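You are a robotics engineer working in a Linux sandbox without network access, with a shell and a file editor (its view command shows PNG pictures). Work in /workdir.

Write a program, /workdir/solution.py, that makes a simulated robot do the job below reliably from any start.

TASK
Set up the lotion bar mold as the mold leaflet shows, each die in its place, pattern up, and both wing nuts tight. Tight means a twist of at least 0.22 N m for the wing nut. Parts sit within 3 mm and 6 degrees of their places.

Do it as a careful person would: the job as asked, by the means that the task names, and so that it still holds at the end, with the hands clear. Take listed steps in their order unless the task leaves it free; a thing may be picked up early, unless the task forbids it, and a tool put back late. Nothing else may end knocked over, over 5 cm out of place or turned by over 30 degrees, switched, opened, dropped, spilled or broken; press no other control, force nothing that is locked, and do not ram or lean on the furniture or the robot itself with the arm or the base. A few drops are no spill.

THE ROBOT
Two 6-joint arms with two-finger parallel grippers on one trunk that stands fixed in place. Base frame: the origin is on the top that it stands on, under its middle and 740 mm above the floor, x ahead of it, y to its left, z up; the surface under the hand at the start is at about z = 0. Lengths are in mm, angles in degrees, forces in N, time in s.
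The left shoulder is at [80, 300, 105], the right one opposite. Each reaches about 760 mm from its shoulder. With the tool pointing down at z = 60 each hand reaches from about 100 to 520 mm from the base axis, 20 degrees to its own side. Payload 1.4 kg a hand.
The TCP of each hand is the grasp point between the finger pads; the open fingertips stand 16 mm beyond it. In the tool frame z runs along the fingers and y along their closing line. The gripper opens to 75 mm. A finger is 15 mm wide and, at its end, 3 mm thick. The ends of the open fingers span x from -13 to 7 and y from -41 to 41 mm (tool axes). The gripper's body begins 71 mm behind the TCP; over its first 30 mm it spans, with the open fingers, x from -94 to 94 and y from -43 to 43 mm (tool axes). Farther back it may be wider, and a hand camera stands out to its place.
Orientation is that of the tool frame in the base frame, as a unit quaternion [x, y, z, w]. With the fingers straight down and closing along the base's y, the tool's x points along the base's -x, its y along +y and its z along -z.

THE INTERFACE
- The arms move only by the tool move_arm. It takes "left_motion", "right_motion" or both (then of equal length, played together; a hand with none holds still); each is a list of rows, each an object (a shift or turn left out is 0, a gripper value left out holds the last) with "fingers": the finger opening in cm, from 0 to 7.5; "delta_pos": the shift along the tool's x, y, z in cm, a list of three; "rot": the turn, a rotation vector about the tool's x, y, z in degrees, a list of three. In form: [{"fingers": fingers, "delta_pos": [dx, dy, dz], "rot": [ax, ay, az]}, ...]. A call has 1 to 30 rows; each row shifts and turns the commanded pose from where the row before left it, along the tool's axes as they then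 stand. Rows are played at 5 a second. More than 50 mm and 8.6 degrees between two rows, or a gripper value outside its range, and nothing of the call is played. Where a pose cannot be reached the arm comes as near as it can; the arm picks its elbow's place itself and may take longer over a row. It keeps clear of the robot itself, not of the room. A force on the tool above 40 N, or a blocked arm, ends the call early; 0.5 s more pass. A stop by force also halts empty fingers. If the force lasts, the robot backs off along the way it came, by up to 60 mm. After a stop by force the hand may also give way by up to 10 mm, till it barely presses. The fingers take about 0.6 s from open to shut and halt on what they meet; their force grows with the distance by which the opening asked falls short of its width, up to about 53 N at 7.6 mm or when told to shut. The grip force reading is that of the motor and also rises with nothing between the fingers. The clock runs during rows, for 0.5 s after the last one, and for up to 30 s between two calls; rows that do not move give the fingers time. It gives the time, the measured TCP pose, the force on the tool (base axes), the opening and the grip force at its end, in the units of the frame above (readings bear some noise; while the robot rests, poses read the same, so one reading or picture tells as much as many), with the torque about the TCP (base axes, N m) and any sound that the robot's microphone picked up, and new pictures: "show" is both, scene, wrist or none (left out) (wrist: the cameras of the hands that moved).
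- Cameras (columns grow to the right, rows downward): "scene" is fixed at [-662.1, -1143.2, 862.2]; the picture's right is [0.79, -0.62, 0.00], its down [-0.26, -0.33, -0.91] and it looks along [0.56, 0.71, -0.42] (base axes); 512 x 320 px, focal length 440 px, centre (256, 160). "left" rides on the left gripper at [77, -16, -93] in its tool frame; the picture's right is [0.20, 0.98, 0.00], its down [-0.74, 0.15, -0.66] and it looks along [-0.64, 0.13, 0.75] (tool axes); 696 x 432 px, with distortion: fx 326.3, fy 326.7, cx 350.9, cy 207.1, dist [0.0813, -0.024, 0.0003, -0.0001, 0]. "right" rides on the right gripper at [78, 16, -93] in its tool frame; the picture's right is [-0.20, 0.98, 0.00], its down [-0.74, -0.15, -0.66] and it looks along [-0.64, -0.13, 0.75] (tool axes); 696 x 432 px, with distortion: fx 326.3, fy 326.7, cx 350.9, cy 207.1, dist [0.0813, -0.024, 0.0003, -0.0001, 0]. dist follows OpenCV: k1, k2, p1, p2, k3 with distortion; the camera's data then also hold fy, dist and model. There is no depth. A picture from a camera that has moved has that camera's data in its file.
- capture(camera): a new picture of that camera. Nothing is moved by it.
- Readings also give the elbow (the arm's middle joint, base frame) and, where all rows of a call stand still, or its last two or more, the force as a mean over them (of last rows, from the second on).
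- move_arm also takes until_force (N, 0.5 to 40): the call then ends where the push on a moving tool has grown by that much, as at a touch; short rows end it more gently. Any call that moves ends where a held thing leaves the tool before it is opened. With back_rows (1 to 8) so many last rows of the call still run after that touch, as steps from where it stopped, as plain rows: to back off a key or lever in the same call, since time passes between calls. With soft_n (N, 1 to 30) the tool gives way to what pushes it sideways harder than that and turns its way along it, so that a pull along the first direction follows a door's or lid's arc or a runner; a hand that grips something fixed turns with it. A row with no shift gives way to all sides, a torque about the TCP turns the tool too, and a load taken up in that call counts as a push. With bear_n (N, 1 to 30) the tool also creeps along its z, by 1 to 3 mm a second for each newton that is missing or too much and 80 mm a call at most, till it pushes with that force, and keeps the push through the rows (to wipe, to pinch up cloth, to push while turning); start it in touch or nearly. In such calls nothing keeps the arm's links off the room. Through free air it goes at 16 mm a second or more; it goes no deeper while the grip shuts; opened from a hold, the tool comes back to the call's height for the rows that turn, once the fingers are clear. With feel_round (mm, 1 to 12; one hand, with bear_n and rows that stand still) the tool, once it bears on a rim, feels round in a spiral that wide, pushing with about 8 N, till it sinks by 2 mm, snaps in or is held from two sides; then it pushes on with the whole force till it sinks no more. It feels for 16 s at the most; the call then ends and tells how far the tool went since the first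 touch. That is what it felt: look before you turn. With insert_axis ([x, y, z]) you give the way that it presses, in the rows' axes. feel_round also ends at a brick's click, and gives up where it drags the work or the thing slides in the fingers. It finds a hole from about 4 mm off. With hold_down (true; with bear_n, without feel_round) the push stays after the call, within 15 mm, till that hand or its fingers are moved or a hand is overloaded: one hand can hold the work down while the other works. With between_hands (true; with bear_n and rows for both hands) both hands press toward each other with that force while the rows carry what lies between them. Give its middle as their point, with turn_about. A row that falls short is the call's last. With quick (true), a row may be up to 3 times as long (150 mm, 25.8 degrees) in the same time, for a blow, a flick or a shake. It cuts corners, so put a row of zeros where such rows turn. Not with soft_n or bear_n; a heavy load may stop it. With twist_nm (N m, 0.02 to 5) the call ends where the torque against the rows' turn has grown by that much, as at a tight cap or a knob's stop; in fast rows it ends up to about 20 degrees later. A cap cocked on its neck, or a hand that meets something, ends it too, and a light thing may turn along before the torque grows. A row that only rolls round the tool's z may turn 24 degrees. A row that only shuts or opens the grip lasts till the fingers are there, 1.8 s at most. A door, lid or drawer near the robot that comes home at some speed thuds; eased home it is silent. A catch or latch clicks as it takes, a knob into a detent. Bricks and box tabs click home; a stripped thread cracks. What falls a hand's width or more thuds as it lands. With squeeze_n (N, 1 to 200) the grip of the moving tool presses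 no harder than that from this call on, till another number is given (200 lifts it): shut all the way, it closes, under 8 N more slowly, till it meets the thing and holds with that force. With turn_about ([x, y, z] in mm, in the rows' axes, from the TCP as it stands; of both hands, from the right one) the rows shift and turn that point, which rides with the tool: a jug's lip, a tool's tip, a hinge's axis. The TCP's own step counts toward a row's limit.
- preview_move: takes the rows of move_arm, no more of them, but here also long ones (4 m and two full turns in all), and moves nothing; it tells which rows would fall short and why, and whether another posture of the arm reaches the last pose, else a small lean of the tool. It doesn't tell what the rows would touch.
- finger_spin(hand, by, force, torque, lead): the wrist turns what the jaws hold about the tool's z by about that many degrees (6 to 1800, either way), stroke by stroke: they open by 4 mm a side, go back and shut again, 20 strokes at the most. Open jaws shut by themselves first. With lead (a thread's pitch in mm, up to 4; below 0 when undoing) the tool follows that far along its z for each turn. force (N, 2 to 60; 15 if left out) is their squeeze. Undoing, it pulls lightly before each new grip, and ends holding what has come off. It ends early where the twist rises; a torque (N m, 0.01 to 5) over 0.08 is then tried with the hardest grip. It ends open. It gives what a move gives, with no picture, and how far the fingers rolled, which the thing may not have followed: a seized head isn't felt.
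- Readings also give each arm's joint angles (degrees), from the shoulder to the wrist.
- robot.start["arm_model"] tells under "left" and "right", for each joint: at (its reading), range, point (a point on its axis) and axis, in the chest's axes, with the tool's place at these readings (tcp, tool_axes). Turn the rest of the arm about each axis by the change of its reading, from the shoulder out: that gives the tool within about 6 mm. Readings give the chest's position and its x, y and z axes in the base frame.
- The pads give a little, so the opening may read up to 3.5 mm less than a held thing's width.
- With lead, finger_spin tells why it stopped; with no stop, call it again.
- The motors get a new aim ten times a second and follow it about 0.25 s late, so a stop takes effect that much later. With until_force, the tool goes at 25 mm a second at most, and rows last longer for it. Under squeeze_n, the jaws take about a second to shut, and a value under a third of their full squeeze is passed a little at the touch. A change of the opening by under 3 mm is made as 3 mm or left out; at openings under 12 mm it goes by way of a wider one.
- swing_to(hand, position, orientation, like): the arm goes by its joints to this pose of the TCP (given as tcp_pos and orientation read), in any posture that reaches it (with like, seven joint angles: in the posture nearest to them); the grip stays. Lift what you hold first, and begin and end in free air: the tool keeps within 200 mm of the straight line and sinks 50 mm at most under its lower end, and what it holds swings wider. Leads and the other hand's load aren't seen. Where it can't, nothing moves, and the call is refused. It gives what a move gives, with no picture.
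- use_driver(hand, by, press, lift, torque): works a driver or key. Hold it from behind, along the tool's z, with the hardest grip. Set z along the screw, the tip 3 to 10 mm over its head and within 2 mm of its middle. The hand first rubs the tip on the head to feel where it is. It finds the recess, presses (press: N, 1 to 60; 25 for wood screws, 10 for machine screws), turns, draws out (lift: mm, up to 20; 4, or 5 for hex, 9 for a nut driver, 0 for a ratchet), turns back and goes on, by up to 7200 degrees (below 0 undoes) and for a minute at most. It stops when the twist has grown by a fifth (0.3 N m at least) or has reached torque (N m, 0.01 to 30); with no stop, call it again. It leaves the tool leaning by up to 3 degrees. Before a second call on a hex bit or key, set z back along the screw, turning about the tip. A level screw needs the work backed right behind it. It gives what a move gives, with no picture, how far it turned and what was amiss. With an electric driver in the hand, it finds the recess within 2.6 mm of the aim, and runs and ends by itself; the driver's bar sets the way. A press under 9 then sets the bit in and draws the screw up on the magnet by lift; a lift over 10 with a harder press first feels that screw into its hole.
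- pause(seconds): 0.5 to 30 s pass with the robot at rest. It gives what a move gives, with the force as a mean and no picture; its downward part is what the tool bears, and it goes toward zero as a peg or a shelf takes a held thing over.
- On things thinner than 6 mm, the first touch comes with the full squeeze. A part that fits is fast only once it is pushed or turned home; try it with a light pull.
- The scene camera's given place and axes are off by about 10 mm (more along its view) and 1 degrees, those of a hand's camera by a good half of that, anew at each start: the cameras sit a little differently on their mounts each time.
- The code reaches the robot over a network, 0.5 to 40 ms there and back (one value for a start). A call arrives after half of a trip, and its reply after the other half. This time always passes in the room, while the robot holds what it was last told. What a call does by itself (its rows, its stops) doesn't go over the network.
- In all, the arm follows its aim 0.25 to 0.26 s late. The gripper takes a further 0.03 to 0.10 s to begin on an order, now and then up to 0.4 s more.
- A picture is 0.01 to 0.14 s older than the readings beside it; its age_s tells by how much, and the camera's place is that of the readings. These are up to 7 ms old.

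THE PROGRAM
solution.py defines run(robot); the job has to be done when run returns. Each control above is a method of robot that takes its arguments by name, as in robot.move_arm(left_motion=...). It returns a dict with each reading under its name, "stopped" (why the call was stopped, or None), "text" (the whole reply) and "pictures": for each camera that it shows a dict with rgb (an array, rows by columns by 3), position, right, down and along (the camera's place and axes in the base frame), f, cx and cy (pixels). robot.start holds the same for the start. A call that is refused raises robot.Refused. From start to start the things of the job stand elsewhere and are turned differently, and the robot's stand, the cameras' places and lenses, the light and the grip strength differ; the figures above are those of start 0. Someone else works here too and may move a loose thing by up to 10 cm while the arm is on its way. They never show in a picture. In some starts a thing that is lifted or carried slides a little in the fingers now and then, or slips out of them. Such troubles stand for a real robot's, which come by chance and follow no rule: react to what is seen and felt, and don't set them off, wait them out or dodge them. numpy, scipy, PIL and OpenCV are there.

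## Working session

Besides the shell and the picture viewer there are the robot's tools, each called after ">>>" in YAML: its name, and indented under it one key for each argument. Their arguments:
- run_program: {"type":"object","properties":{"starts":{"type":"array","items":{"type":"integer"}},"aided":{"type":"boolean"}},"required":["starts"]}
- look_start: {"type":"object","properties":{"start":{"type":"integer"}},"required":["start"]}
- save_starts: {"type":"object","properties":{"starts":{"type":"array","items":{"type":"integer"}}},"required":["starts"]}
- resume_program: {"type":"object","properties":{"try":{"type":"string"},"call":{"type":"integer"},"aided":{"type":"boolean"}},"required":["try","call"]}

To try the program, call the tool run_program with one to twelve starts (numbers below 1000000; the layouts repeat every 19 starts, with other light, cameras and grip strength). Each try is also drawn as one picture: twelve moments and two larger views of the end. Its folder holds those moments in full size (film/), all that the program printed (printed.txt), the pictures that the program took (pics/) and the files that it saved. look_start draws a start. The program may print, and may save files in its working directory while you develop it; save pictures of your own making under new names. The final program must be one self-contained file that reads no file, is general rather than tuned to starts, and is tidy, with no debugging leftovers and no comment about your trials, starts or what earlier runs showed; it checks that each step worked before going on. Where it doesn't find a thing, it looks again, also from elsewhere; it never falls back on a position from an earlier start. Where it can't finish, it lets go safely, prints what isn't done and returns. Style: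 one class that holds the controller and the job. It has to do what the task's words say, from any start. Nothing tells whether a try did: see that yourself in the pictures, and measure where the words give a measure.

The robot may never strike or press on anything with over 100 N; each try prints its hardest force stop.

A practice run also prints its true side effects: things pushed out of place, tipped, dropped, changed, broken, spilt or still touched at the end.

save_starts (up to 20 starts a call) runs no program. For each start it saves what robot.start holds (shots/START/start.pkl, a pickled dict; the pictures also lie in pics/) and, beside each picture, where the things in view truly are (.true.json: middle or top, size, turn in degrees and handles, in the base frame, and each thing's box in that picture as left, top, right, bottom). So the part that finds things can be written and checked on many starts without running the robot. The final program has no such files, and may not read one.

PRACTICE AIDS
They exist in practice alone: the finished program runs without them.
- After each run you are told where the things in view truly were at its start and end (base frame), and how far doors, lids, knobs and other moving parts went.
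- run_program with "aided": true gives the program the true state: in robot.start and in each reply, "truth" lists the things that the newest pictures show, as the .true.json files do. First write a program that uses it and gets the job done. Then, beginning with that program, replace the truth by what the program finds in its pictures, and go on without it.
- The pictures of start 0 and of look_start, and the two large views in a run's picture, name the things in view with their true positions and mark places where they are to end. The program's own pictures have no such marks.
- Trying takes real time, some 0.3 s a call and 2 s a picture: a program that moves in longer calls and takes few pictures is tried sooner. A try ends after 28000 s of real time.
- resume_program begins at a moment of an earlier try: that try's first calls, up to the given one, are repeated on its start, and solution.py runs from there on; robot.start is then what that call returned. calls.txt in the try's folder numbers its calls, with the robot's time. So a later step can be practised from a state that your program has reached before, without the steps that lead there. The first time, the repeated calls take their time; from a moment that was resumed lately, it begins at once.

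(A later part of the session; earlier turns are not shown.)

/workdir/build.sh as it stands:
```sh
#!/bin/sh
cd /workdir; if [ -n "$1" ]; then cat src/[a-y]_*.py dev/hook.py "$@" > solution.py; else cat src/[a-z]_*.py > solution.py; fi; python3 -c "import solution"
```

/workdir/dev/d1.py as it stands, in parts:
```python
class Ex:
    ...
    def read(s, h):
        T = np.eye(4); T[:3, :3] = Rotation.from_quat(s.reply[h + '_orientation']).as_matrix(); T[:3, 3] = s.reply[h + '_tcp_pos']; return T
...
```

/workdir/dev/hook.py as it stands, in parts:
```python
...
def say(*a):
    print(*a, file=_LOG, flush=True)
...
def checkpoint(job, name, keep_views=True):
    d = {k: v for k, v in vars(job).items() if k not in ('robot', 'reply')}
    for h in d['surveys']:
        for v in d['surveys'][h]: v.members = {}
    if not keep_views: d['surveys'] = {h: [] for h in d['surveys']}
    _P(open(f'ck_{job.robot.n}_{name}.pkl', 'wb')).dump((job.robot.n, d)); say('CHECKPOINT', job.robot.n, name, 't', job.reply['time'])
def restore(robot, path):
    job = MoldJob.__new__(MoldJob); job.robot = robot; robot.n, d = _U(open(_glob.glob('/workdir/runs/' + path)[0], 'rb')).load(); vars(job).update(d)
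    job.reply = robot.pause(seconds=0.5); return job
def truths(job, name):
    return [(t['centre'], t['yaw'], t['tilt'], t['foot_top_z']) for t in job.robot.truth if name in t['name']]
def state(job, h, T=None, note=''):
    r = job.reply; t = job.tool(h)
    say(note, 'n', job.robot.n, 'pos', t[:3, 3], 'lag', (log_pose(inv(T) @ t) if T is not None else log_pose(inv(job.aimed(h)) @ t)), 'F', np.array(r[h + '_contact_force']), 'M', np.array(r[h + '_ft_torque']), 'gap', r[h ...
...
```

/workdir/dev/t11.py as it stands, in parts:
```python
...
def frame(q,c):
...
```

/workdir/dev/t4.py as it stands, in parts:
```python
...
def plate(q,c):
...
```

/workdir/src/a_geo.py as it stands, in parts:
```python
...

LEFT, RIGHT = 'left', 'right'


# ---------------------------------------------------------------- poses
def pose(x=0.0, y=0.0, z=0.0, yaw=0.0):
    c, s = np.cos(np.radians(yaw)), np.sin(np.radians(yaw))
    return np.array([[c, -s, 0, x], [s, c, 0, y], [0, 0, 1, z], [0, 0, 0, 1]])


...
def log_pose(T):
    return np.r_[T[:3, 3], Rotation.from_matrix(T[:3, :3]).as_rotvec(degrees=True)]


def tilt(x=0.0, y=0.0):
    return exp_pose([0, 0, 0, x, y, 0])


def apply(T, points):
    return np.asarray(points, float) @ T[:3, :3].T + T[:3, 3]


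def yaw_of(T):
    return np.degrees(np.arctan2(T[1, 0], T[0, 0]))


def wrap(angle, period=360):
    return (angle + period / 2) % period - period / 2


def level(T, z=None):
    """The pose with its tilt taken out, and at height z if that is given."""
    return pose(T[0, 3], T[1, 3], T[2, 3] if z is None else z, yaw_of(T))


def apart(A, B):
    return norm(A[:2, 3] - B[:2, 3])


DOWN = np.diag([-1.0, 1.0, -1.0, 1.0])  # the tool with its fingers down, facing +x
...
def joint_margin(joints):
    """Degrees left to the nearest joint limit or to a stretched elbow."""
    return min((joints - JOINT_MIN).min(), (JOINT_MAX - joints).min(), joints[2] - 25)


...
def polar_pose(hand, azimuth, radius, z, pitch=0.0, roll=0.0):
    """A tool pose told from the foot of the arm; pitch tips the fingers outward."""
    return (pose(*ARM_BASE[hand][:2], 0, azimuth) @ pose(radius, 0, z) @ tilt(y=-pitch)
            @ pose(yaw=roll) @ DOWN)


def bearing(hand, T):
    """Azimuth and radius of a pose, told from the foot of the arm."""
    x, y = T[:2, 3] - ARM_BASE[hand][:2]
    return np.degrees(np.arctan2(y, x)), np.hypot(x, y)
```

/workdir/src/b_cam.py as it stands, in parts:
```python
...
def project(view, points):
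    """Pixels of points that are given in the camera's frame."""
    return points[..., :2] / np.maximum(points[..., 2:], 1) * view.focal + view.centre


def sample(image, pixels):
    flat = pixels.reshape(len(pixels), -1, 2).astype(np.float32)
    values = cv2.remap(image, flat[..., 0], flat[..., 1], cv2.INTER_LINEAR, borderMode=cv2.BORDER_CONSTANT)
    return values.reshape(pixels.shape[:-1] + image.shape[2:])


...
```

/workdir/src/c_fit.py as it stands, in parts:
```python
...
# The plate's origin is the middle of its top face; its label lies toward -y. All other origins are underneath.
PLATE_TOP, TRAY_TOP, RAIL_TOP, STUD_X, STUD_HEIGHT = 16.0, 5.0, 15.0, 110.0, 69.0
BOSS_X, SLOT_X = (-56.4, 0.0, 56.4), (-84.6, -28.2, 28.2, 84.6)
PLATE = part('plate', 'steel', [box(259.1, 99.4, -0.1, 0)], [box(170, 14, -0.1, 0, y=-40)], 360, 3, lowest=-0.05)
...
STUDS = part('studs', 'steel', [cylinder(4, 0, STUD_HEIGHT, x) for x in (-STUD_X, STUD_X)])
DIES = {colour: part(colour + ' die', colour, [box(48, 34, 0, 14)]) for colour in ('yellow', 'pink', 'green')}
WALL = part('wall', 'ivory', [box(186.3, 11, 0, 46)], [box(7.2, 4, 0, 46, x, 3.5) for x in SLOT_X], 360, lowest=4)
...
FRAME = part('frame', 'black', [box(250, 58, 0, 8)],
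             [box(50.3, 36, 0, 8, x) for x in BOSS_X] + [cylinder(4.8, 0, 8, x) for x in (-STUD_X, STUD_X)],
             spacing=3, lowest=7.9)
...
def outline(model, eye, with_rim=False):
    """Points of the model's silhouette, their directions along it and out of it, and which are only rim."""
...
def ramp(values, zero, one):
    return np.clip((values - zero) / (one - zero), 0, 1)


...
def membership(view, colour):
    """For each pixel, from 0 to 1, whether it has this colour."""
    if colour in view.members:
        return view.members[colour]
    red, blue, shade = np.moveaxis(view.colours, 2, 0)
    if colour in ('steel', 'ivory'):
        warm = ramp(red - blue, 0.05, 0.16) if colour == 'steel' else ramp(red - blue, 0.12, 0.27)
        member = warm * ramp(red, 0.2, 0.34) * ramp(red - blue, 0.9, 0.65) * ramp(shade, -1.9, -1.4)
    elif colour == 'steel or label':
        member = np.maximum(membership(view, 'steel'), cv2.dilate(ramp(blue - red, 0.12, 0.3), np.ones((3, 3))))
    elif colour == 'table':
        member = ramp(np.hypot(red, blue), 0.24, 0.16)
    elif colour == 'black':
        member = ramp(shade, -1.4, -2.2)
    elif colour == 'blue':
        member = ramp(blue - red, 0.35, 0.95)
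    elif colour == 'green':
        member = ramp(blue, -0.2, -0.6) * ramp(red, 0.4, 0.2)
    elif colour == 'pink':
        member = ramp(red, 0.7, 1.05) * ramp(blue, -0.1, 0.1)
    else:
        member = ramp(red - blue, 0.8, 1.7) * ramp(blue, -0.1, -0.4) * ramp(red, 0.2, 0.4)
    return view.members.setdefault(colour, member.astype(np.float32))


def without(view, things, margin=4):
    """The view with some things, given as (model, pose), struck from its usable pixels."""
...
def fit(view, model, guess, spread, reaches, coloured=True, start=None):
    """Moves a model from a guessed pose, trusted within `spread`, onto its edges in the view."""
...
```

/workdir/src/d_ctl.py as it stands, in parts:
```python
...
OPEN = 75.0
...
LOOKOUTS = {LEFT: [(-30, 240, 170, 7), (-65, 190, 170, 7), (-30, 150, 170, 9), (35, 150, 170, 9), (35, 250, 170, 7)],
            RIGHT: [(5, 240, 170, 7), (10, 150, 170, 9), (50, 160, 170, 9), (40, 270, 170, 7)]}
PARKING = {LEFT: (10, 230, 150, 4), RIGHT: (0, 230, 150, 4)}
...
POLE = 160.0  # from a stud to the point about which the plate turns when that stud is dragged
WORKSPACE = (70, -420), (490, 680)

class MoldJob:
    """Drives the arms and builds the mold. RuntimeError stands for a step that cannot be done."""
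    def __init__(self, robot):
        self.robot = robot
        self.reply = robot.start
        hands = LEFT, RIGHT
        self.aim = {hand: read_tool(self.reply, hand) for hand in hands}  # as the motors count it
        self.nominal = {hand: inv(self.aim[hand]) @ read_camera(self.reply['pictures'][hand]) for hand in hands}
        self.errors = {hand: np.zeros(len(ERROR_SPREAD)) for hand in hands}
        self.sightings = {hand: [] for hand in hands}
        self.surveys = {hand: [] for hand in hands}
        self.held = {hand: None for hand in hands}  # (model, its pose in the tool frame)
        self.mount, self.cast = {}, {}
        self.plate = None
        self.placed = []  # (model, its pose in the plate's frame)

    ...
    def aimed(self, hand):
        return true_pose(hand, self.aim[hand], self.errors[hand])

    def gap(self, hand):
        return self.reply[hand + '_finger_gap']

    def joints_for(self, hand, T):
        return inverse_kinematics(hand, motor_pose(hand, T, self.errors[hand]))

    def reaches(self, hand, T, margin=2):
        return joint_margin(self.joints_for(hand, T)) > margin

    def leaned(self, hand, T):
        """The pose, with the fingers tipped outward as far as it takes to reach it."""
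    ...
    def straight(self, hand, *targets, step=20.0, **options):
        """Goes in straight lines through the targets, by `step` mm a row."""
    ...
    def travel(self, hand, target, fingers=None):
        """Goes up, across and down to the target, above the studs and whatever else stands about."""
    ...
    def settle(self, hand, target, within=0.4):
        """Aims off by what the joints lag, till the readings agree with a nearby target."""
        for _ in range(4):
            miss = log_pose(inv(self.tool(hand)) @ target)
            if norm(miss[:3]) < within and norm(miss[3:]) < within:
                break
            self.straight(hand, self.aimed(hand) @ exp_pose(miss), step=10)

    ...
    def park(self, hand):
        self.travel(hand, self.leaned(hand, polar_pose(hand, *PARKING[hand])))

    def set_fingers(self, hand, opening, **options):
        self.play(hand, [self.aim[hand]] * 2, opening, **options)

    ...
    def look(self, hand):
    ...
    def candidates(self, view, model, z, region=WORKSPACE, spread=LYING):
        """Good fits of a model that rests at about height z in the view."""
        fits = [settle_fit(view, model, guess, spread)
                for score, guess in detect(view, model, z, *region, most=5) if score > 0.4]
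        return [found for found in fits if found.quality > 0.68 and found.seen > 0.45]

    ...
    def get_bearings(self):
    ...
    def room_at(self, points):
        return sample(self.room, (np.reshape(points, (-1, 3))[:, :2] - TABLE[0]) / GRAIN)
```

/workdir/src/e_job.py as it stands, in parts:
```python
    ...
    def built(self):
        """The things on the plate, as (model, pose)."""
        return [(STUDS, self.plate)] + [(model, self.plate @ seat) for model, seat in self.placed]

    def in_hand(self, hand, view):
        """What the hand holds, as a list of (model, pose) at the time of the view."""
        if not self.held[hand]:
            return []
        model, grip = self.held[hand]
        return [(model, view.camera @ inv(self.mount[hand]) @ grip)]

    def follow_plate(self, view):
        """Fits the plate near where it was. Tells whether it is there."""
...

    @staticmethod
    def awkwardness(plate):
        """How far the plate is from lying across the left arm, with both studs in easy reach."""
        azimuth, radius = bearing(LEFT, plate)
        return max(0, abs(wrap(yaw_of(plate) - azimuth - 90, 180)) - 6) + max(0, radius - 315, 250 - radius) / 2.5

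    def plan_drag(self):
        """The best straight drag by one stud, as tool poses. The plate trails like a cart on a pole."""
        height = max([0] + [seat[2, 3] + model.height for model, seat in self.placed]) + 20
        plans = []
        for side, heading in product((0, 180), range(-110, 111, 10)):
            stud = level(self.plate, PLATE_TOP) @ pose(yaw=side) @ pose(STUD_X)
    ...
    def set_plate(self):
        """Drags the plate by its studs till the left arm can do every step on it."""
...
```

View /workdir/g.png

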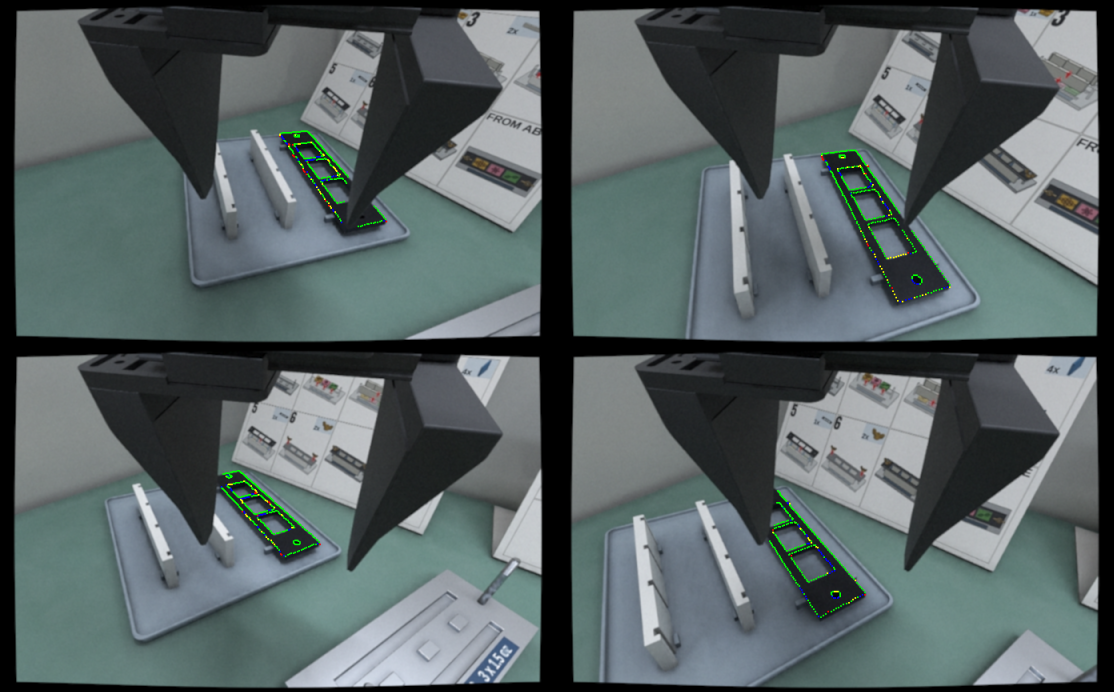

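```bash
cd /workdir; python3 - <<'E'
s=open('src/c_fit.py').read()
s=s.replace("ramp(shade, -1.4, -2.2)","ramp(shade, -1.1, -1.9)")
open('src/c_fit.py','w').write(s)
s=open('src/d_ctl.py').read()
s=s.replace("if score > 0.4]","if score > 0.25]")
s=s.replace("""        self.plate = None
""","""        self.lookouts = {hand: list(LOOKOUTS[hand]) for hand in hands}
        self.plate = self.room = None
""")
s=s.replace("WORKSPACE =",'''# Tool poses in each part's frame, and how wide the fingers open for it and how wide it is.
GRIPS = {'die': (pose(z=19), 56, 34), 'wall': (pose(z=46), 36, 11), 'divider': (pose(z=43), 28, 6),
         'frame': (pose(z=17, yaw=90), OPEN, 62.5), 'nut': (pose(z=18), 40, 17)}
WORKSPACE =''')
open('src/d_ctl.py','w').write(s)
s=open('src/e_job.py').read()
s=s.replace("""        return max(0, abs(wrap(yaw_of(plate) - azimuth - 90, 180)) - 6) + max(0, radius - 315, 250 - radius) / 2.5
""","""        return (max(0, abs(wrap(yaw_of(plate) - azimuth - 90, 180)) - 6) + max(0, radius - 315, 250 - radius) / 2.5
                + 2 * max(0, -38 - azimuth))
""")
s+='''
    # ------------------------------------------------------------ fetching parts

    def rest_height(self, model, T):
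        """The height of what a loose part stands on."""
        if self.room_at(T[:3, 3])[0, 0] > 4:
            return 0.0
        return RAIL_TOP if model is FRAME else TRAY_TOP

    def spot(self, hand, view, model, region=WORKSPACE):
        """The poses of the loose parts of this kind that stand upright in the view."""
        view = without(view, self.built())
        poses = []
        for rough in self.candidates(view, model, RAIL_TOP if model is FRAME else TRAY_TOP / 2, region):
            guess = level(rough.pose, self.rest_height(model, rough.pose))
            fitted = fit(view, model, guess, [8, 8, 1, 0.5, 0.5, 5], [4, 3, 2], start=rough.pose)
            say('   spot', model.name, round(fitted.quality, 2), round(fitted.seen, 2), rough.pose[:3, 3], fitted.pose[:3, 3], round(yaw_of(fitted.pose), 1))
            if fitted.quality > 0.68:
                poses.append(level(fitted.pose, guess[2, 3]))
        return poses

    def search(self, model):
        """Looks for a loose part from lookout after lookout, the last good one first."""
        hands = (LEFT, RIGHT) if model in (WALL, FRAME) else (RIGHT, LEFT)
        for turn, hand in product((0, 15, -15), hands):
            self.park(OTHER[hand])
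            for lookout in self.lookouts[hand]:
                self.travel(hand, self.leaned(hand, polar_pose(hand, lookout[0] + turn, *lookout[1:])), OPEN)
                poses = self.spot(hand, self.look(hand), model)
                if poses:
                    self.lookouts[hand].sort(key=lambda other: other != lookout)
                    return min(poses, key=lambda T: bearing(hand, T)[1])
        raise RuntimeError(f'no {model.name} is to be found')

    def plan_grip(self, hand, model, T, seat=None):
        """The tool's pose in the part's frame for taking it at T, and for the seat if one is given."""
        centre = GRIPS[model.name.split()[-1]][0]
        pitches = (0,) if model is WALL else (0, 6, -6, 12, -12, 18, -18, 24, -24)
        for pitch in pitches:
            options = []
            for flip in (0, 180):
                grip = centre @ pose(yaw=flip) @ DOWN @ tilt(y=pitch)
                margin = min(joint_margin(self.joints_for(hand, pose(z=z) @ T @ grip)) for z in (0, 25))
                if seat is not None:
                    margin = min(margin, max(joint_margin(self.joints_for(hand, way @ grip)) for way in self.ways(model, seat)))
                options.append((margin, grip))
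            margin, grip = max(options, key=lambda option: option[0])
            if margin > 4:
                return grip
        return None

    def ways(self, model, seat, lift=0):
        """The poses that a part may have at its seat, `lift` above it."""
        return [self.plate @ seat @ pose(z=lift, yaw=turn) for turn in range(0, 360, model.period)]

    def refit_held(self, hand, view, spread=(3, 0.4, 1.5, 0.5, 3, 0.7)):
        """Fits the held part in the tool frame. Tells whether it is there."""
        model, grip = self.held[hand]
        tool = view.camera @ inv(self.mount[hand])
        axes = np.abs(grip[:3, :3]).round().T
        spread = np.r_[axes @ spread[:3], axes @ spread[3:]]
        fitted = fit(view, model, tool @ grip, spread, [12, 8, 4, 3, 2, 2])
        say('   held', round(fitted.quality, 2), round(fitted.seen, 2), log_pose(inv(tool) @ fitted.pose @ inv(grip)), self.gap(hand))
        if fitted.quality > 0.6:
            self.held[hand] = model, inv(tool) @ fitted.pose
        return fitted.quality > 0.6

    def pick(self, hand, model, T, seat=None):
        """Takes the part that was seen at T. Tells whether the hand now holds it."""
        _, opening, width = GRIPS[model.name.split()[-1]]
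        self.park(OTHER[hand])
        for _ in range(4):
            grip = self.plan_grip(hand, model, T, seat)
            if grip is None:
                return False
            above = self.leaned(hand, pose(z=model.height + 35 - grip[2, 3]) @ T @ grip)
            self.travel(hand, above, OPEN)
            poses = self.spot(hand, self.look(hand), model, (T[:2, 3] - 120, T[:2, 3] + 120))
            if not poses:
                return False
            seen = min(poses, key=lambda other: apart(other, T))
            if model.period == 180 and seen[:2, 0] @ T[:2, 0] < 0:
                seen = seen @ pose(yaw=180)
            moved, T = apart(seen, T) > 8 or abs(wrap(yaw_of(seen) - yaw_of(T))) > 6, seen
            if not moved:
                break
        else:
            return False
        self.straight(hand, pose(z=model.height + 21 - grip[2, 3]) @ T @ grip, step=10, fingers=opening)
        self.straight(hand, T @ grip, step=10)
        self.settle(hand, T @ grip, 0.7)
        state(self, hand, T @ grip, 'at part')
        self.set_fingers(hand, 0)
        state(self, hand, T @ grip, 'gripped')
        if abs(self.gap(hand) - width) < 3:
            self.held[hand] = model, inv(grip)
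            self.straight(hand, pose(z=22) @ T @ grip, step=8)
            if self.refit_held(hand, self.look(hand)):
                return True
            self.straight(hand, T @ grip, step=8)
        self.release(hand, opening)
        return False

    def release(self, hand, opening):
        """Opens the fingers and draws them off what they held."""
        self.set_fingers(hand, opening)
        self.held[hand] = None
        self.straight(hand, self.aimed(hand) @ pose(z=-22), step=10)

    def handover_spot(self, model):
        """Where and how the right hand can set its part down on bare table for the left hand."""
        grip, options = inv(self.held[RIGHT][1]), []
        studs = apply(self.plate, [[-STUD_X, 0, 0], [STUD_X, 0, 0]])[:, :2]
        for x, y in product(range(110, 380, 20), range(-100, 121, 20)):
            along, across = abs(apply(inv(self.plate), [x, y, 0])[:2]) - [130, 50]
            room = min(self.room_at([x, y, 0])[0, 0], np.hypot(max(along, 0), max(across, 0)),
                       norm(studs - [x, y], axis=1).min() - 45, 65)
            reach = max(bearing(hand, pose(x, y))[1] for hand in (LEFT, RIGHT))
            options.append((max(reach - 360, 0) / 4 + reach / 100 - room, x, y))
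        for _, x, y in sorted(options)[:40]:
            for turn in (0, 20, -20, 40, -40):
                T = pose(x, y, 0, bearing(RIGHT, pose(x, y))[0] + turn - yaw_of(level(grip @ DOWN)))
                if self.reaches(RIGHT, T @ grip) and self.plan_grip(LEFT, model, T) is not None:
                    return T
        raise RuntimeError(f'there is no room to hand the {model.name} over')

    def hand_over(self, model):
        """Sets the right hand's part down within reach of the left hand, and tells where."""
        T = self.handover_spot(model)
        self.travel(RIGHT, self.leaned(RIGHT, pose(z=20) @ T @ inv(self.held[RIGHT][1])))
        self.refit_held(RIGHT, self.look(RIGHT))
        target = T @ inv(self.held[RIGHT][1])
        self.straight(RIGHT, pose(z=4) @ target, step=10)
        self.settle(RIGHT, pose(z=4) @ target, 0.7)
        self.straight(RIGHT, pose(z=-5) @ self.aimed(RIGHT), step=2.5)
        state(self, RIGHT, target, 'set down')
        self.release(RIGHT, GRIPS[model.name.split()[-1]][1])
        return T

    def fetch(self, model, seat):
        """Gets a part into the left hand."""
        for _ in range(6):
            T = self.search(model)
            if self.plan_grip(LEFT, model, T, seat) is None or bearing(LEFT, T)[1] > 400 and model is not FRAME:
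                if not self.pick(RIGHT, model, T):
                    continue
                T = self.hand_over(model)
            if self.pick(LEFT, model, T, seat):
                return
        raise RuntimeError(f'the {model.name} cannot be picked up')

    # ------------------------------------------------------------ fitting parts

    def line_up(self, seat, lift, shift=(0, 0)):
        """Brings the held part over its seat by what the camera shows. Gives the seat, turned as the part is."""
        model, grip = self.held[LEFT]
        way = max(self.ways(model, seat), key=lambda T: joint_margin(self.joints_for(LEFT, T @ inv(grip))))
        seat = inv(self.plate) @ way

        def goal(height):
            return self.plate @ pose(*shift, height) @ seat @ inv(self.held[LEFT][1])

        self.travel(LEFT, self.leaned(LEFT, goal(lift + 20)))
        for height in (lift + 20, lift, lift, lift):
            view = self.look(LEFT)
            self.refit_held(LEFT, view)
            self.follow_plate(view)
            miss = log_pose(inv(self.plate @ pose(*shift, lift) @ seat) @ self.in_hand(LEFT, view)[0][1])
            say('  miss', miss)
            if norm(miss[:2]) < 0.3 and norm(miss[3:]) < 0.4:
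                break
            self.straight(LEFT, goal(lift) @ inv(self.tool(LEFT)) @ self.aimed(LEFT), step=8)
            self.settle(LEFT, goal(lift), 0.25)
            state(self, LEFT, goal(lift), 'lined')
        return seat
'''
open('src/e_job.py','w').write(s)
s=open('src/a_geo.py').read()
s=s.replace("LEFT, RIGHT = 'left', 'right'\n","LEFT, RIGHT = 'left', 'right'\nOTHER = {LEFT: RIGHT, RIGHT: LEFT}\n")
open('src/a_geo.py','w').write(s)
s=open('src/d_ctl.py').read()
s=s.replace("""        self.travel(hand, self.leaned(hand, polar_pose(hand, *PARKING[hand])))
""","""        target = self.leaned(hand, polar_pose(hand, *PARKING[hand]))
        if apart(self.aimed(hand), target) > 5:
            self.travel(hand, target)
""")
open('src/d_ctl.py','w').write(s)
E
cat > dev/x1.py <<'E'
@guarded
def run(robot):
    job = MoldJob(robot); job.get_bearings()
    for h in (LEFT, RIGHT): say(h, job.errors[h], len(job.sightings[h]))
    cv2.imwrite('room.png', np.clip(job.room * 3, 0, 255).astype(np.uint8)[::-1])
    checkpoint(job, 'cal', False)
    say('start', job.plate[:3, 3], yaw_of(job.plate), job.awkwardness(job.plate))
    job.set_plate()
    checkpoint(job, 'plate', False)
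    seat = pose(BOSS_X[0]); job.fetch(DIES['yellow'], seat)
    checkpoint(job, 'die', False)
    job.line_up(seat, 7)
    checkpoint(job, 'lined', False)
E
./build.sh dev/x1.py
```

```text
(no output)
```

>>> run_program:
  starts: [19]
  aided: true

```text
start 19: the program ran to its end; ended at 145 s after 93 calls; force stops 0; side effects: none; picture: runs/014_start19/film.png
truly, at the start (base frame, mm): mold plate middle [310.0, 244.0, 43.0], turned -21.0 degrees; honeycomb die middle [242.0, -175.0, 12.0], turned -74.0 degrees; flower die middle [266.0, -259.0, 12.0], turned -74.0 degrees; leaf die middle [218.0, -90.0, 12.0], turned -74.0 degrees; grooved side wall middle [251.0, 583.0, 28.0], turned -112.0 degrees; grooved side wall middle [316.0, 557.0, 28.0], turned -112.0 degrees; divider middle [369.0, -36.0, 25.0], turned -74.0 degrees; divider middle [387.0, -99.0, 25.0], turned -74.0 degrees; divider middle [405.0, -163.0, 25.0], turned -74.0 degrees; divider middle [423.0, -226.0, 25.0], turned -74.0 degrees; clamp frame middle [400.0, 523.0, 19.0], turned -112.0 degrees; mold die tray middle [319.0, -153.0, 7.0], turned -74.0 degrees; mold wall tray middle [330.0, 552.0, 8.0], turned -112.0 degrees; mold leaflet middle [625.0, 495.0, 133.0], turned -90.0 degrees; stick leaflet middle [637.0, -20.0, 133.0], turned -90.0 degrees; box leaflet middle [637.0, -620.0, 133.0], turned -90.0 degrees
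truly, at the end (base frame, mm): mold plate middle [281.0, 131.0, 43.0], turned 44.0 degrees; honeycomb die middle [242.0, -175.0, 12.0], turned -74.0 degrees; flower die middle [266.0, -259.0, 12.0], turned -74.0 degrees; leaf die middle [218.0, -90.0, 12.0], turned -74.0 degrees; grooved side wall middle [251.0, 583.0, 28.0], turned -112.0 degrees; grooved side wall middle [316.0, 557.0, 28.0], turned -112.0 degrees; divider middle [369.0, -36.0, 25.0], turned -74.0 degrees; divider middle [387.0, -99.0, 25.0], turned -74.0 degrees; divider middle [405.0, -163.0, 25.0], turned -74.0 degrees; divider middle [423.0, -226.0, 25.0], turned -74.0 degrees; clamp frame middle [400.0, 523.0, 19.0], turned -112.0 degrees; wing nut middle [300.0, -106.0, 16.0], turned -74.0 degrees; wing nut middle [327.0, -202.0, 16.0], turned -74.0 degrees; mold die tray middle [319.0, -153.0, 7.0], turned -74.0 degrees; mold wall tray middle [330.0, 552.0, 8.0], turned -112.0 degrees; mold leaflet middle [625.0, 495.0, 133.0], turned -90.0 degrees
FAILED
```

```bash
cd /workdir; cat runs/014_start*/dev.txt
```

```text
left [-0.    0.2  -0.76 -2.59 -0.64  3.65  0.16 -0.03 -4.51  0.37 -0.67 -0.81 -0.   -0.04 -0.1  -0.26 -0.03] 8
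right [-0.    0.71 -0.49  2.27  1.48  1.23 -0.81 -0.1   0.46 -0.46 -0.41 -0.41  0.1  -0.38 -0.08 -0.12 -0.11] 12
CHECKPOINT 61 cal t 97.9
start [322.85 240.43  16.  ] -21.02492253550652 75.74460389965995
   plate 1.0 0.6 [ 0.37 -0.3  -0.34 -0.03  0.19 -0.12]
dragged n 68 pos [181.58 101.29  38.34] lag [ 5.87 16.71 -2.34 -3.94  1.55  1.51] F [2.9 9.  3.1] M [-0.5   0.15  0.02] gap 7.8 52.5 
dragged n 69 pos [179.56  93.3   40.13] lag [ 5.28  8.49 -4.13 -5.81  2.91  1.74] F [ 2.6 11.5  6. ] M [-0.72  0.21  0.12] gap 7.8 53.1 
dragged n 70 pos [178.88  89.06  40.94] lag [ 4.61  4.25 -4.94 -6.99  3.46  1.84] F [ 2.6 13.5  8.9] M [-0.78  0.2   0.16] gap 7.8 53.0 
planned [263.94 156.9   16.  ] 41.79459135957644 7.492688877238384
   plate 0.11 0.75 [ 2.71 -2.13  0.23 -0.02 -0.07 -4.16]
   plate sought 0.6964561343193054 0.9758620689655172 0.8011049723756906 [274.62 150.92  15.87] 28.727885932870393
found [274.62 150.92  15.87] 28.727885932870393 20.486903265338817
   plate 1.0 0.82 [ 0.95 -1.31 -0.05  0.2   0.22 -0.08]
dragged n 81 pos [212.36  55.13  36.03] lag [ 5.06  0.85 -0.03  0.04  1.78 -0.09] F [-3.5  3.1  0.1] M [0.11 0.16 0.04] gap 7.8 52.7 
dragged n 82 pos [215.45  50.84  36.54] lag [-0.06 -0.46 -0.54  0.01  1.68 -0.24] F [-3.5  3.1  1.2] M [0.01 0.09 0.04] gap 7.8 52.9 
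dragged n 83 pos [215.96  50.95  36.74] lag [-0.38 -0.05 -0.74  0.01  1.67 -0.24] F [ 1.7 -4.2  1.1] M [ 0.16  0.17 -0.08] gap 7.8 53.3 
planned [286.28 135.61  16.  ] 50.08864428968774 0.0
   plate 0.16 0.82 [ 1.18 -2.57  0.47  0.02 -0.04  0.04]
   plate sought 0.7353699207305908 0.9701986754966887 0.8342541436464088 [294.51 127.61  16.01] 43.541530289129994
found [294.51 127.61  16.01] 43.541530289129994 4.138591930442686
CHECKPOINT 88 plate t 138.8
Traceback (most recent call last):
  File "solution.py", line 1111, in run
    try: f(Tap(robot))
         ~^^^^^^^^^^^^
  File "solution.py", line 1123, in run
    seat = pose(BOSS_X[0]); job.fetch(DIES['yellow'], seat)
                            ~~~~~~~~~^^^^^^^^^^^^^^^^^^^^^^
  File "solution.py", line 1033, in fetch
    T = self.search(model)
  File "solution.py", line 919, in search
    poses = self.spot(hand, self.look(hand), model)
  File "solution.py", line 905, in spot
    guess = level(rough.pose, self.rest_height(model, rough.pose))
                              ~~~~~~~~~~~~~~~~^^^^^^^^^^^^^^^^^^^
  File "solution.py", line 896, in rest_height
    if self.room_at(T[:3, 3])[0, 0] > 4:
       ~~~~~~~~~~~~~~~~~~~~~~^^^^^^
IndexError: too many indices for array: array is 1-dimensional, but 2 were indexed
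```

```bash
cd /workdir; sed -i 's/self.room_at(T\[:3, 3\])\[0, 0\]/self.room_at(T[:3, 3])[0]/; s/self.room_at(\[x, y, 0\])\[0, 0\]/self.room_at([x, y, 0])[0]/' src/e_job.py
cat > dev/x2.py <<'E'
@guarded
def run(robot):
    job = restore(robot, '014_start19/ck_88_plate.pkl')
    seat = pose(BOSS_X[0]); job.fetch(DIES['yellow'], seat)
    checkpoint(job, 'die', False)
    job.line_up(seat, 7)
    checkpoint(job, 'lined', False)
E
./build.sh dev/x2.py
```

```text
(no output)
```

>>> resume_program:
  try: "014_start19"
  call: 88
  aided: true

```text
start 19: the program ran to its end; ended at 212 s after 69 calls; force stops 0; side effects: mold honeycomb is still touched; picture: runs/015_start19/film.png
truly, at the start (base frame, mm): mold plate middle [310.0, 244.0, 43.0], turned -21.0 degrees; honeycomb die middle [242.0, -175.0, 12.0], turned -74.0 degrees; flower die middle [266.0, -259.0, 12.0], turned -74.0 degrees; leaf die middle [218.0, -90.0, 12.0], turned -74.0 degrees; grooved side wall middle [251.0, 583.0, 28.0], turned -112.0 degrees; grooved side wall middle [316.0, 557.0, 28.0], turned -112.0 degrees; divider middle [369.0, -36.0, 25.0], turned -74.0 degrees; divider middle [387.0, -99.0, 25.0], turned -74.0 degrees; divider middle [405.0, -163.0, 25.0], turned -74.0 degrees; divider middle [423.0, -226.0, 25.0], turned -74.0 degrees; clamp frame middle [400.0, 523.0, 19.0], turned -112.0 degrees; mold die tray middle [319.0, -153.0, 7.0], turned -74.0 degrees; mold wall tray middle [330.0, 552.0, 8.0], turned -112.0 degrees; mold leaflet middle [625.0, 495.0, 133.0], turned -90.0 degrees; stick leaflet middle [637.0, -20.0, 133.0], turned -90.0 degrees; box leaflet middle [637.0, -620.0, 133.0], turned -90.0 degrees
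truly, at the end (base frame, mm): mold plate middle [281.0, 131.0, 43.0], turned 44.0 degrees; honeycomb die middle [242.0, 93.0, 32.0], turned -136.0 degrees; flower die middle [266.0, -259.0, 12.0], turned -74.0 degrees; grooved side wall middle [251.0, 583.0, 28.0], turned -112.0 degrees; grooved side wall middle [316.0, 557.0, 28.0], turned -112.0 degrees; divider middle [369.0, -36.0, 25.0], turned -74.0 degrees; divider middle [387.0, -99.0, 25.0], turned -74.0 degrees; divider middle [405.0, -163.0, 25.0], turned -74.0 degrees; divider middle [423.0, -226.0, 25.0], turned -74.0 degrees; clamp frame middle [400.0, 523.0, 19.0], turned -112.0 degrees; wing nut middle [300.0, -106.0, 16.0], turned -74.0 degrees; wing nut middle [327.0, -202.0, 16.0], turned -74.0 degrees; mold die tray middle [319.0, -153.0, 7.0], turned -74.0 degrees; stick leaflet middle [637.0, -20.0, 133.0], turned -90.0 degrees
```

```bash
cd /workdir; cat runs/015_start*/dev.txt
```

```text
   spot yellow die 0.94 1.0 [ 234.16 -174.81    4.37] [ 233.93 -174.98    4.8 ] 105.6
   spot yellow die 0.97 1.0 [ 235.77 -174.46    5.33] [ 235.78 -174.45    5.32] 105.4
at part n 101 pos [ 236.02 -174.05   23.48] lag [-0.32 -0.34  0.52 -0.03  0.15  0.15] F [ 0.8  0.3 -0.1] M [-0.03  0.04 -0.01] gap 56.0 0.1 
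gripped n 102 pos [ 236.39 -174.24   23.94] lag [-0.03 -0.65  0.06  0.14  0.01  0.16] F [-0.5 -0.6  0.7] M [ 0.02 -0.02  0.02] gap 34.0 53.2 
   held 0.94 0.54 [-0.91 -0.12 -0.19 -0.23  0.01  0.36] 34.0
   held 1.0 0.54 [-0.02 -0.18  0.06 -0.12 -0.19  0.03] 34.0
set down n 111 pos [109.04  38.29  20.99] lag [ 0.91  0.38 -2.12 -0.13  0.29  0.14] F [ 1.1  5.2 10.6] M [-0.18  0.13 -0.03] gap 33.8 53.0 
   spot yellow die 0.88 1.0 [132.09  29.65  -2.17] [132.03  29.88  -1.82] 82.1
   spot yellow die 0.97 1.0 [132.71  30.57  -1.81] [132.72  30.67  -1.59] 82.3
at part n 127 pos [133.11  30.79  18.85] lag [ 0.16  0.37  0.15  0.28 -0.01 -0.02] F [-0.4 -0.6 -0.9] M [-0.01  0.    0.  ] gap 56.0 0.1 
gripped n 128 pos [132.9   30.68  18.85] lag [ 0.04  0.17  0.15  0.28 -0.01 -0.02] F [-0.6 -0.3  0.1] M [-0.01  0.   -0.01] gap 33.8 52.3 
   held 0.78 0.56 [-0.47 -0.    1.33  0.05  0.45 -0.02] 33.8
CHECKPOINT 130 die t 191.6
   held 0.76 0.56 [-0.46  0.2   0.68  0.06 -0.71  0.03] 33.8
   plate 0.99 0.41 [ 0.77 -2.7  -0.3   0.35  0.21 -0.01]
  miss [-1.    1.34 19.67 -0.32  0.59  0.17]
lined n 139 pos [256.28  88.88  43.32] lag [ 0.24 -0.8   0.52 -0.02  0.23 -0.  ] F [-0.5  1.1 -1.8] M [-0.03 -0.02  0.02] gap 33.8 52.9 
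   held 0.84 0.56 [-0.15  0.09  0.19  0.03 -0.02  0.14] 33.8
   plate 0.99 0.38 [-0.49 -0.37  0.34  0.05  0.13 -0.2 ]
  miss [ 0.79  0.41 -0.98 -0.06 -0.18  0.13]
lined n 145 pos [256.19  88.18  44.57] lag [-0.02 -0.47 -0.08 -0.12 -0.06 -0.05] F [ 0.2 -0.4 -0.2] M [ 0.02 -0.01  0.03] gap 33.8 53.0 
   held 0.84 0.56 [-0.02  0.04  0.05  0.   -0.04  0.04] 33.8
   plate 1.0 0.38 [ 0.21 -0.15 -0.22 -0.01 -0.07  0.12]
  miss [ 0.02  0.02  0.59 -0.24  0.38 -0.05]
lined n 151 pos [256.94  88.2   43.69] lag [ 0.34 -0.18  0.55  0.3  -0.25 -0.16] F [ 0.8 -1.9 -0.7] M [ 0.01 -0.03 -0.03] gap 33.8 52.9 
   held 0.84 0.56 [-0.03 -0.01  0.04  0.02 -0.04  0.01] 33.8
   plate 1.0 0.38 [ 0.81  0.23 -0.16  0.03  0.03  0.21]
  miss [-0.55 -0.15 -0.75  0.21  0.48  0.06]
lined n 157 pos [257.11  88.68  43.54] lag [-0.05 -0.42  0.6  -0.11  0.06 -0.05] F [-0.2 -1.4 -0.3] M [0.   0.   0.03] gap 33.8 53.3 
CHECKPOINT 157 lined t 212.4
```

```bash
cd /workdir; cat >> dev/hook.py <<'E'
def draw(view, things, name, sc=2, crop=None):
    im = cv2.resize((255 * np.clip(view.light, 0, 1) ** .42).astype(np.uint8), None, fx=sc, fy=sc, interpolation=cv2.INTER_CUBIC)
    for m, T in things:
        S = inv(view.camera) @ T
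        for a in project(view, apply(S, outline(m, inv(S)[:3, 3], True)[0])):
            x, y = np.round((a + .5) * sc - .5).astype(int)
            if x >= 0 and y >= 0: im[y:y + 2, x:x + 2] = (255, 0, 255)
    cv2.imwrite(name + '.png', im[::-1, ::-1, ::-1])
E
cat > dev/x2.py <<'E'
@guarded
def run(robot):
    job = restore(robot, '015_start19/ck_157_lined.pkl'); h = LEFT
    seat = pose(BOSS_X[0])
    def miss(n):
        v = job.look(h); job.refit_held(h, v); job.follow_plate(v); say('MISS', log_pose(inv(job.plate @ seat) @ job.in_hand(h, v)[0][1]), truths(job, 'honey')); draw(v, job.in_hand(h, v) + [(PLATE, job.plate), (STUDS, job.plate)], n)
    miss('a')
    for k in range(4):
        job.straight(h, pose(z=-2.5) @ job.aimed(h), step=2); state(job, h)
    miss('b')
    job.reply = robot.move_arm(left_motion=[{'delta_pos': [0, 0, 0]}] * 3, bear_n=10, feel_round=4); say(job.reply['text'][:300]); state(job, h)
    miss('c')
E
./build.sh dev/x2.py
```

```text
(no output)
```

>>> resume_program:
  try: "015_start19"
  call: 157
  aided: true

```text
start 19: the program ran to its end; ended at 234 s after 9 calls; force stops 0; side effects: mold honeycomb is still touched; picture: runs/016_start19/film.png
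truly, at the start (base frame, mm): mold plate middle [310.0, 244.0, 43.0], turned -21.0 degrees; honeycomb die middle [242.0, -175.0, 12.0], turned -74.0 degrees; flower die middle [266.0, -259.0, 12.0], turned -74.0 degrees; leaf die middle [218.0, -90.0, 12.0], turned -74.0 degrees; grooved side wall middle [251.0, 583.0, 28.0], turned -112.0 degrees; grooved side wall middle [316.0, 557.0, 28.0], turned -112.0 degrees; divider middle [369.0, -36.0, 25.0], turned -74.0 degrees; divider middle [387.0, -99.0, 25.0], turned -74.0 degrees; divider middle [405.0, -163.0, 25.0], turned -74.0 degrees; divider middle [423.0, -226.0, 25.0], turned -74.0 degrees; clamp frame middle [400.0, 523.0, 19.0], turned -112.0 degrees; mold die tray middle [319.0, -153.0, 7.0], turned -74.0 degrees; mold wall tray middle [330.0, 552.0, 8.0], turned -112.0 degrees; mold leaflet middle [625.0, 495.0, 133.0], turned -90.0 degrees; stick leaflet middle [637.0, -20.0, 133.0], turned -90.0 degrees; box leaflet middle [637.0, -620.0, 133.0], turned -90.0 degrees
truly, at the end (base frame, mm): mold plate middle [281.0, 131.0, 43.0], turned 44.0 degrees; honeycomb die middle [244.0, 96.0, 29.0], turned -135.0 degrees; flower die middle [266.0, -259.0, 12.0], turned -74.0 degrees; grooved side wall middle [251.0, 583.0, 28.0], turned -112.0 degrees; grooved side wall middle [316.0, 557.0, 28.0], turned -112.0 degrees; divider middle [369.0, -36.0, 25.0], turned -74.0 degrees; divider middle [387.0, -99.0, 25.0], turned -74.0 degrees; divider middle [405.0, -163.0, 25.0], turned -74.0 degrees; divider middle [423.0, -226.0, 25.0], turned -74.0 degrees; clamp frame middle [400.0, 523.0, 19.0], turned -112.0 degrees; wing nut middle [300.0, -106.0, 16.0], turned -74.0 degrees; wing nut middle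 [327.0, -202.0, 16.0], turned -74.0 degrees; mold die tray middle [319.0, -153.0, 7.0], turned -74.0 degrees; stick leaflet middle [637.0, -20.0, 133.0], turned -90.0 degrees
```

```bash
cd /workdir; cat runs/016_start*/dev.txt; head -3 runs/015_start19/calls.txt; tail -2 runs/015_start19/calls.txt
```

```text
   held 0.73 0.6 [ 3.39 -0.38  1.39 -0.06 -2.06 -0.05] 33.8
   plate 1.0 0.38 [ 0.35 -0.01 -0.16 -0.02 -0.04 -0.03]
MISS [ 2.98 -0.15  5.36 -0.24  2.64  0.17] [([243.0, 94.0, 29.0], -136.0, 4, [21.0, 38.0])]
 n 160 pos [257.6  88.8  42.6] lag [ 1.02  0.7  -0.76 -0.26 -0.07 -0.36] F [-0.3 -0.5  2.1] M [-0.05  0.02 -0.01] gap 33.8 52.9 
 n 161 pos [257.59  88.9   42.07] lag [ 1.08  0.62 -2.74 -0.2   0.08 -0.36] F [-1.6  1.4  8.3] M [-0.06  0.12  0.  ] gap 33.8 53.3 
 n 162 pos [257.5   89.1   41.87] lag [ 1.15  0.41 -5.04 -0.2   0.08 -0.36] F [-0.4 -1.7 15.6] M [-0.11  0.23 -0.04] gap 33.8 52.9 
 n 163 pos [257.52  89.4   41.5 ] lag [ 1.37  0.2  -7.17 -0.31  0.04 -0.36] F [-1.7 -2.1 21.7] M [-0.23  0.28 -0.03] gap 33.8 52.8 
   held 0.7 0.6 [-0.   -0.01  0.04  0.01 -0.04  0.01] 33.8
   plate 1.0 0.38 [-0.46  0.64 -0.86  0.08 -0.09  0.07]
MISS [ 3.6  -0.11  4.34 -0.39  2.69  0.12] [([243.0, 94.0, 28.0], -136.0, 4, [20.0, 37.0])]
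time: 234.1
left_tcp_pos: [251.9, 99.3, 45.6]
left_orientation: [0.936, 0.349, 0.013, -0.049]
left_contact_force: [0.4, 3.5, 8.8]
left_mean force: [-0.57, 0.02, 9.38]
left_ft_torque: [-0.07, 0.02, 0.0]
left_finger_gap: 33.8
left_grip_force: 53.4
left_joint angles: [57.0, 9.2, 0.0, 113.9, 62.0, 92.7,
 n 165 pos [255.92  87.71  42.6 ] lag [-0.96  0.33 -8.26  1.29  3.22 -1.08] F [0.4 3.5 8.8] M [-0.07  0.02  0.  ] gap 33.8 53.4 
   held 0.71 0.6 [-0.34  0.25  0.63  0.05 -0.63  0.05] 33.8
   plate 1.0 0.38 [-3.42 -0.09  0.11 -0.03  0.16 -0.33]
MISS [ 5.51  0.02  4.4   1.2  -0.05  1.12] [([244.0, 96.0, 29.0], -135.0, 1, [22.0, 36.0])]
1 3.0 s move_arm
2 3.0 s capture
3 4.0 s move_arm
156 211.6 s move_arm
157 212.4 s move_arm
```

```bash
cd /workdir; rm -f g.png; python3 -c "
import cv2,numpy as np
a=cv2.imread('runs/016_start19/a.png'); cv2.imwrite('g.png',a[100:864,100:1300])"
```

```text
(no output)
```

View /workdir/g.png

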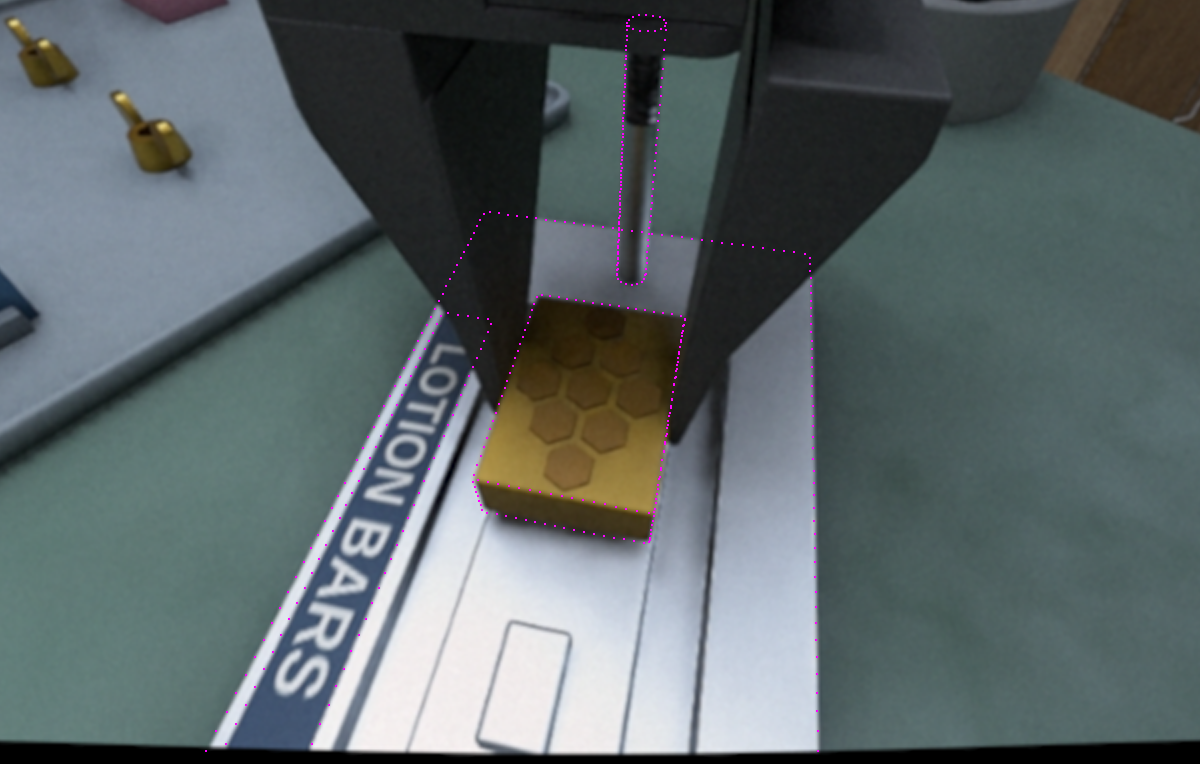

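```bash
cd /workdir; sed -i 's/= 16.0, 5.0, 15.0, 110.0, 69.0/= 18.0, 5.0, 15.0, 110.0, 67.0/' src/c_fit.py
python3 - <<'E'
s=open('/workdir/src/e_job.py').read()
a=s.index("    def rest_height"); b=s.index("    def spot(")
s=s[:a]+'''    @staticmethod
    def rest_height(view, model, T):
        """The height of what a loose part stands on: the table, or else its tray."""
        turn = np.arange(36) * np.pi / 18
        ring = apply(level(T, 0), np.c_[np.cos(turn), np.sin(turn), 0 * turn] * (abs(model.corners).max(0) + 10))
        pixels = project(view, apply(inv(view.camera), ring))
        if sample(membership(view, 'table') * view.clear, pixels).sum() > 0.45 * sample(view.clear, pixels).sum():
            return 0.0
        return RAIL_TOP if model is FRAME else TRAY_TOP

'''+s[b:]
s=s.replace("self.rest_height(model, rough.pose)","self.rest_height(view, model, rough.pose)")
open('/workdir/src/e_job.py','w').write(s)
E
cat > dev/x1.py <<'E'
@guarded
def run(robot):
    job = MoldJob(robot); job.get_bearings(); h = LEFT
    for h_ in (LEFT, RIGHT): say(h_, job.errors[h_], len(job.sightings[h_]))
    job.set_plate()
    checkpoint(job, 'plate', False)
    seat = pose(BOSS_X[0]); job.fetch(DIES['yellow'], seat)
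    job.line_up(seat, 8)
    checkpoint(job, 'lined', False)
    A = pose(z=10) @ job.aimed(h); rng = np.random.default_rng(0)
    for mode in ('plain', 'dither', 'up'):
        out = []
        for k in range(8):
            B = A @ pose(*rng.uniform(-1.5, 1.5, 2))
            if mode == 'plain': job.straight(h, B)
            if mode == 'up': job.straight(h, pose(z=4) @ B, B)
            if mode == 'dither': job.straight(h, *[B @ pose(r * np.cos(i * 1.57), r * np.sin(i * 1.57)) for i, r in enumerate(np.linspace(3, 0, 9))])
            out.append(log_pose(inv(B) @ job.tool(h)))
        say(mode, np.mean(out, 0), np.std(out, 0))
E
./build.sh dev/x1.py
```

```text
(no output)
```

>>> run_program:
  starts: [20]
  aided: true

```text
start 20: the program ran to its end; ended at 202 s after 151 calls; force stops 0; side effects: mold honeycomb is still touched; picture: runs/017_start20/film.png
truly, at the start (base frame, mm): mold plate middle [293.0, 201.0, 43.0], turned 55.0 degrees; honeycomb die middle [230.0, -126.0, 12.0], turned -85.0 degrees; flower die middle [238.0, -213.0, 12.0], turned -85.0 degrees; leaf die middle [222.0, -38.0, 12.0], turned -85.0 degrees; grooved side wall middle [290.0, 531.0, 28.0], turned -86.0 degrees; grooved side wall middle [360.0, 536.0, 28.0], turned -86.0 degrees; divider middle [380.0, -13.0, 25.0], turned -85.0 degrees; divider middle [386.0, -78.0, 25.0], turned -85.0 degrees; divider middle [392.0, -144.0, 25.0], turned -85.0 degrees; divider middle [398.0, -210.0, 25.0], turned -85.0 degrees; clamp frame middle [450.0, 543.0, 19.0], turned -86.0 degrees; wing nut middle [300.0, -69.0, 16.0], turned -85.0 degrees; wing nut middle [309.0, -169.0, 16.0], turned -85.0 degrees; mold die tray middle [309.0, -118.0, 7.0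], turned -85.0 degrees; mold leaflet middle [637.0, 430.0, 133.0], turned -90.0 degrees; mold wall tray middle [375.0, 537.0, 8.0], turned -86.0 degrees
truly, at the end (base frame, mm): mold plate middle [293.0, 201.0, 43.0], turned 55.0 degrees; honeycomb die middle [260.0, 156.0, 41.0], turned -125.0 degrees; flower die middle [238.0, -213.0, 12.0], turned -85.0 degrees; leaf die middle [222.0, -38.0, 12.0], turned -85.0 degrees; grooved side wall middle [360.0, 536.0, 28.0], turned -86.0 degrees; divider middle [380.0, -13.0, 25.0], turned -85.0 degrees; divider middle [386.0, -78.0, 25.0], turned -85.0 degrees; divider middle [392.0, -144.0, 25.0], turned -85.0 degrees; divider middle [398.0, -210.0, 25.0], turned -85.0 degrees; clamp frame middle [450.0, 543.0, 19.0], turned -86.0 degrees; wing nut middle [300.0, -69.0, 16.0], turned -85.0 degrees; wing nut middle [309.0, -169.0, 16.0], turned -85.0 degrees; mold die tray middle [309.0, -118.0, 7.0], turned -85.0 degrees; mold wall tray middle [375.0, 537.0, 8.0], turned -86.0 degrees; stick leaflet middle [637.0, -20.0, 133.0], turned -90.0 degrees
```

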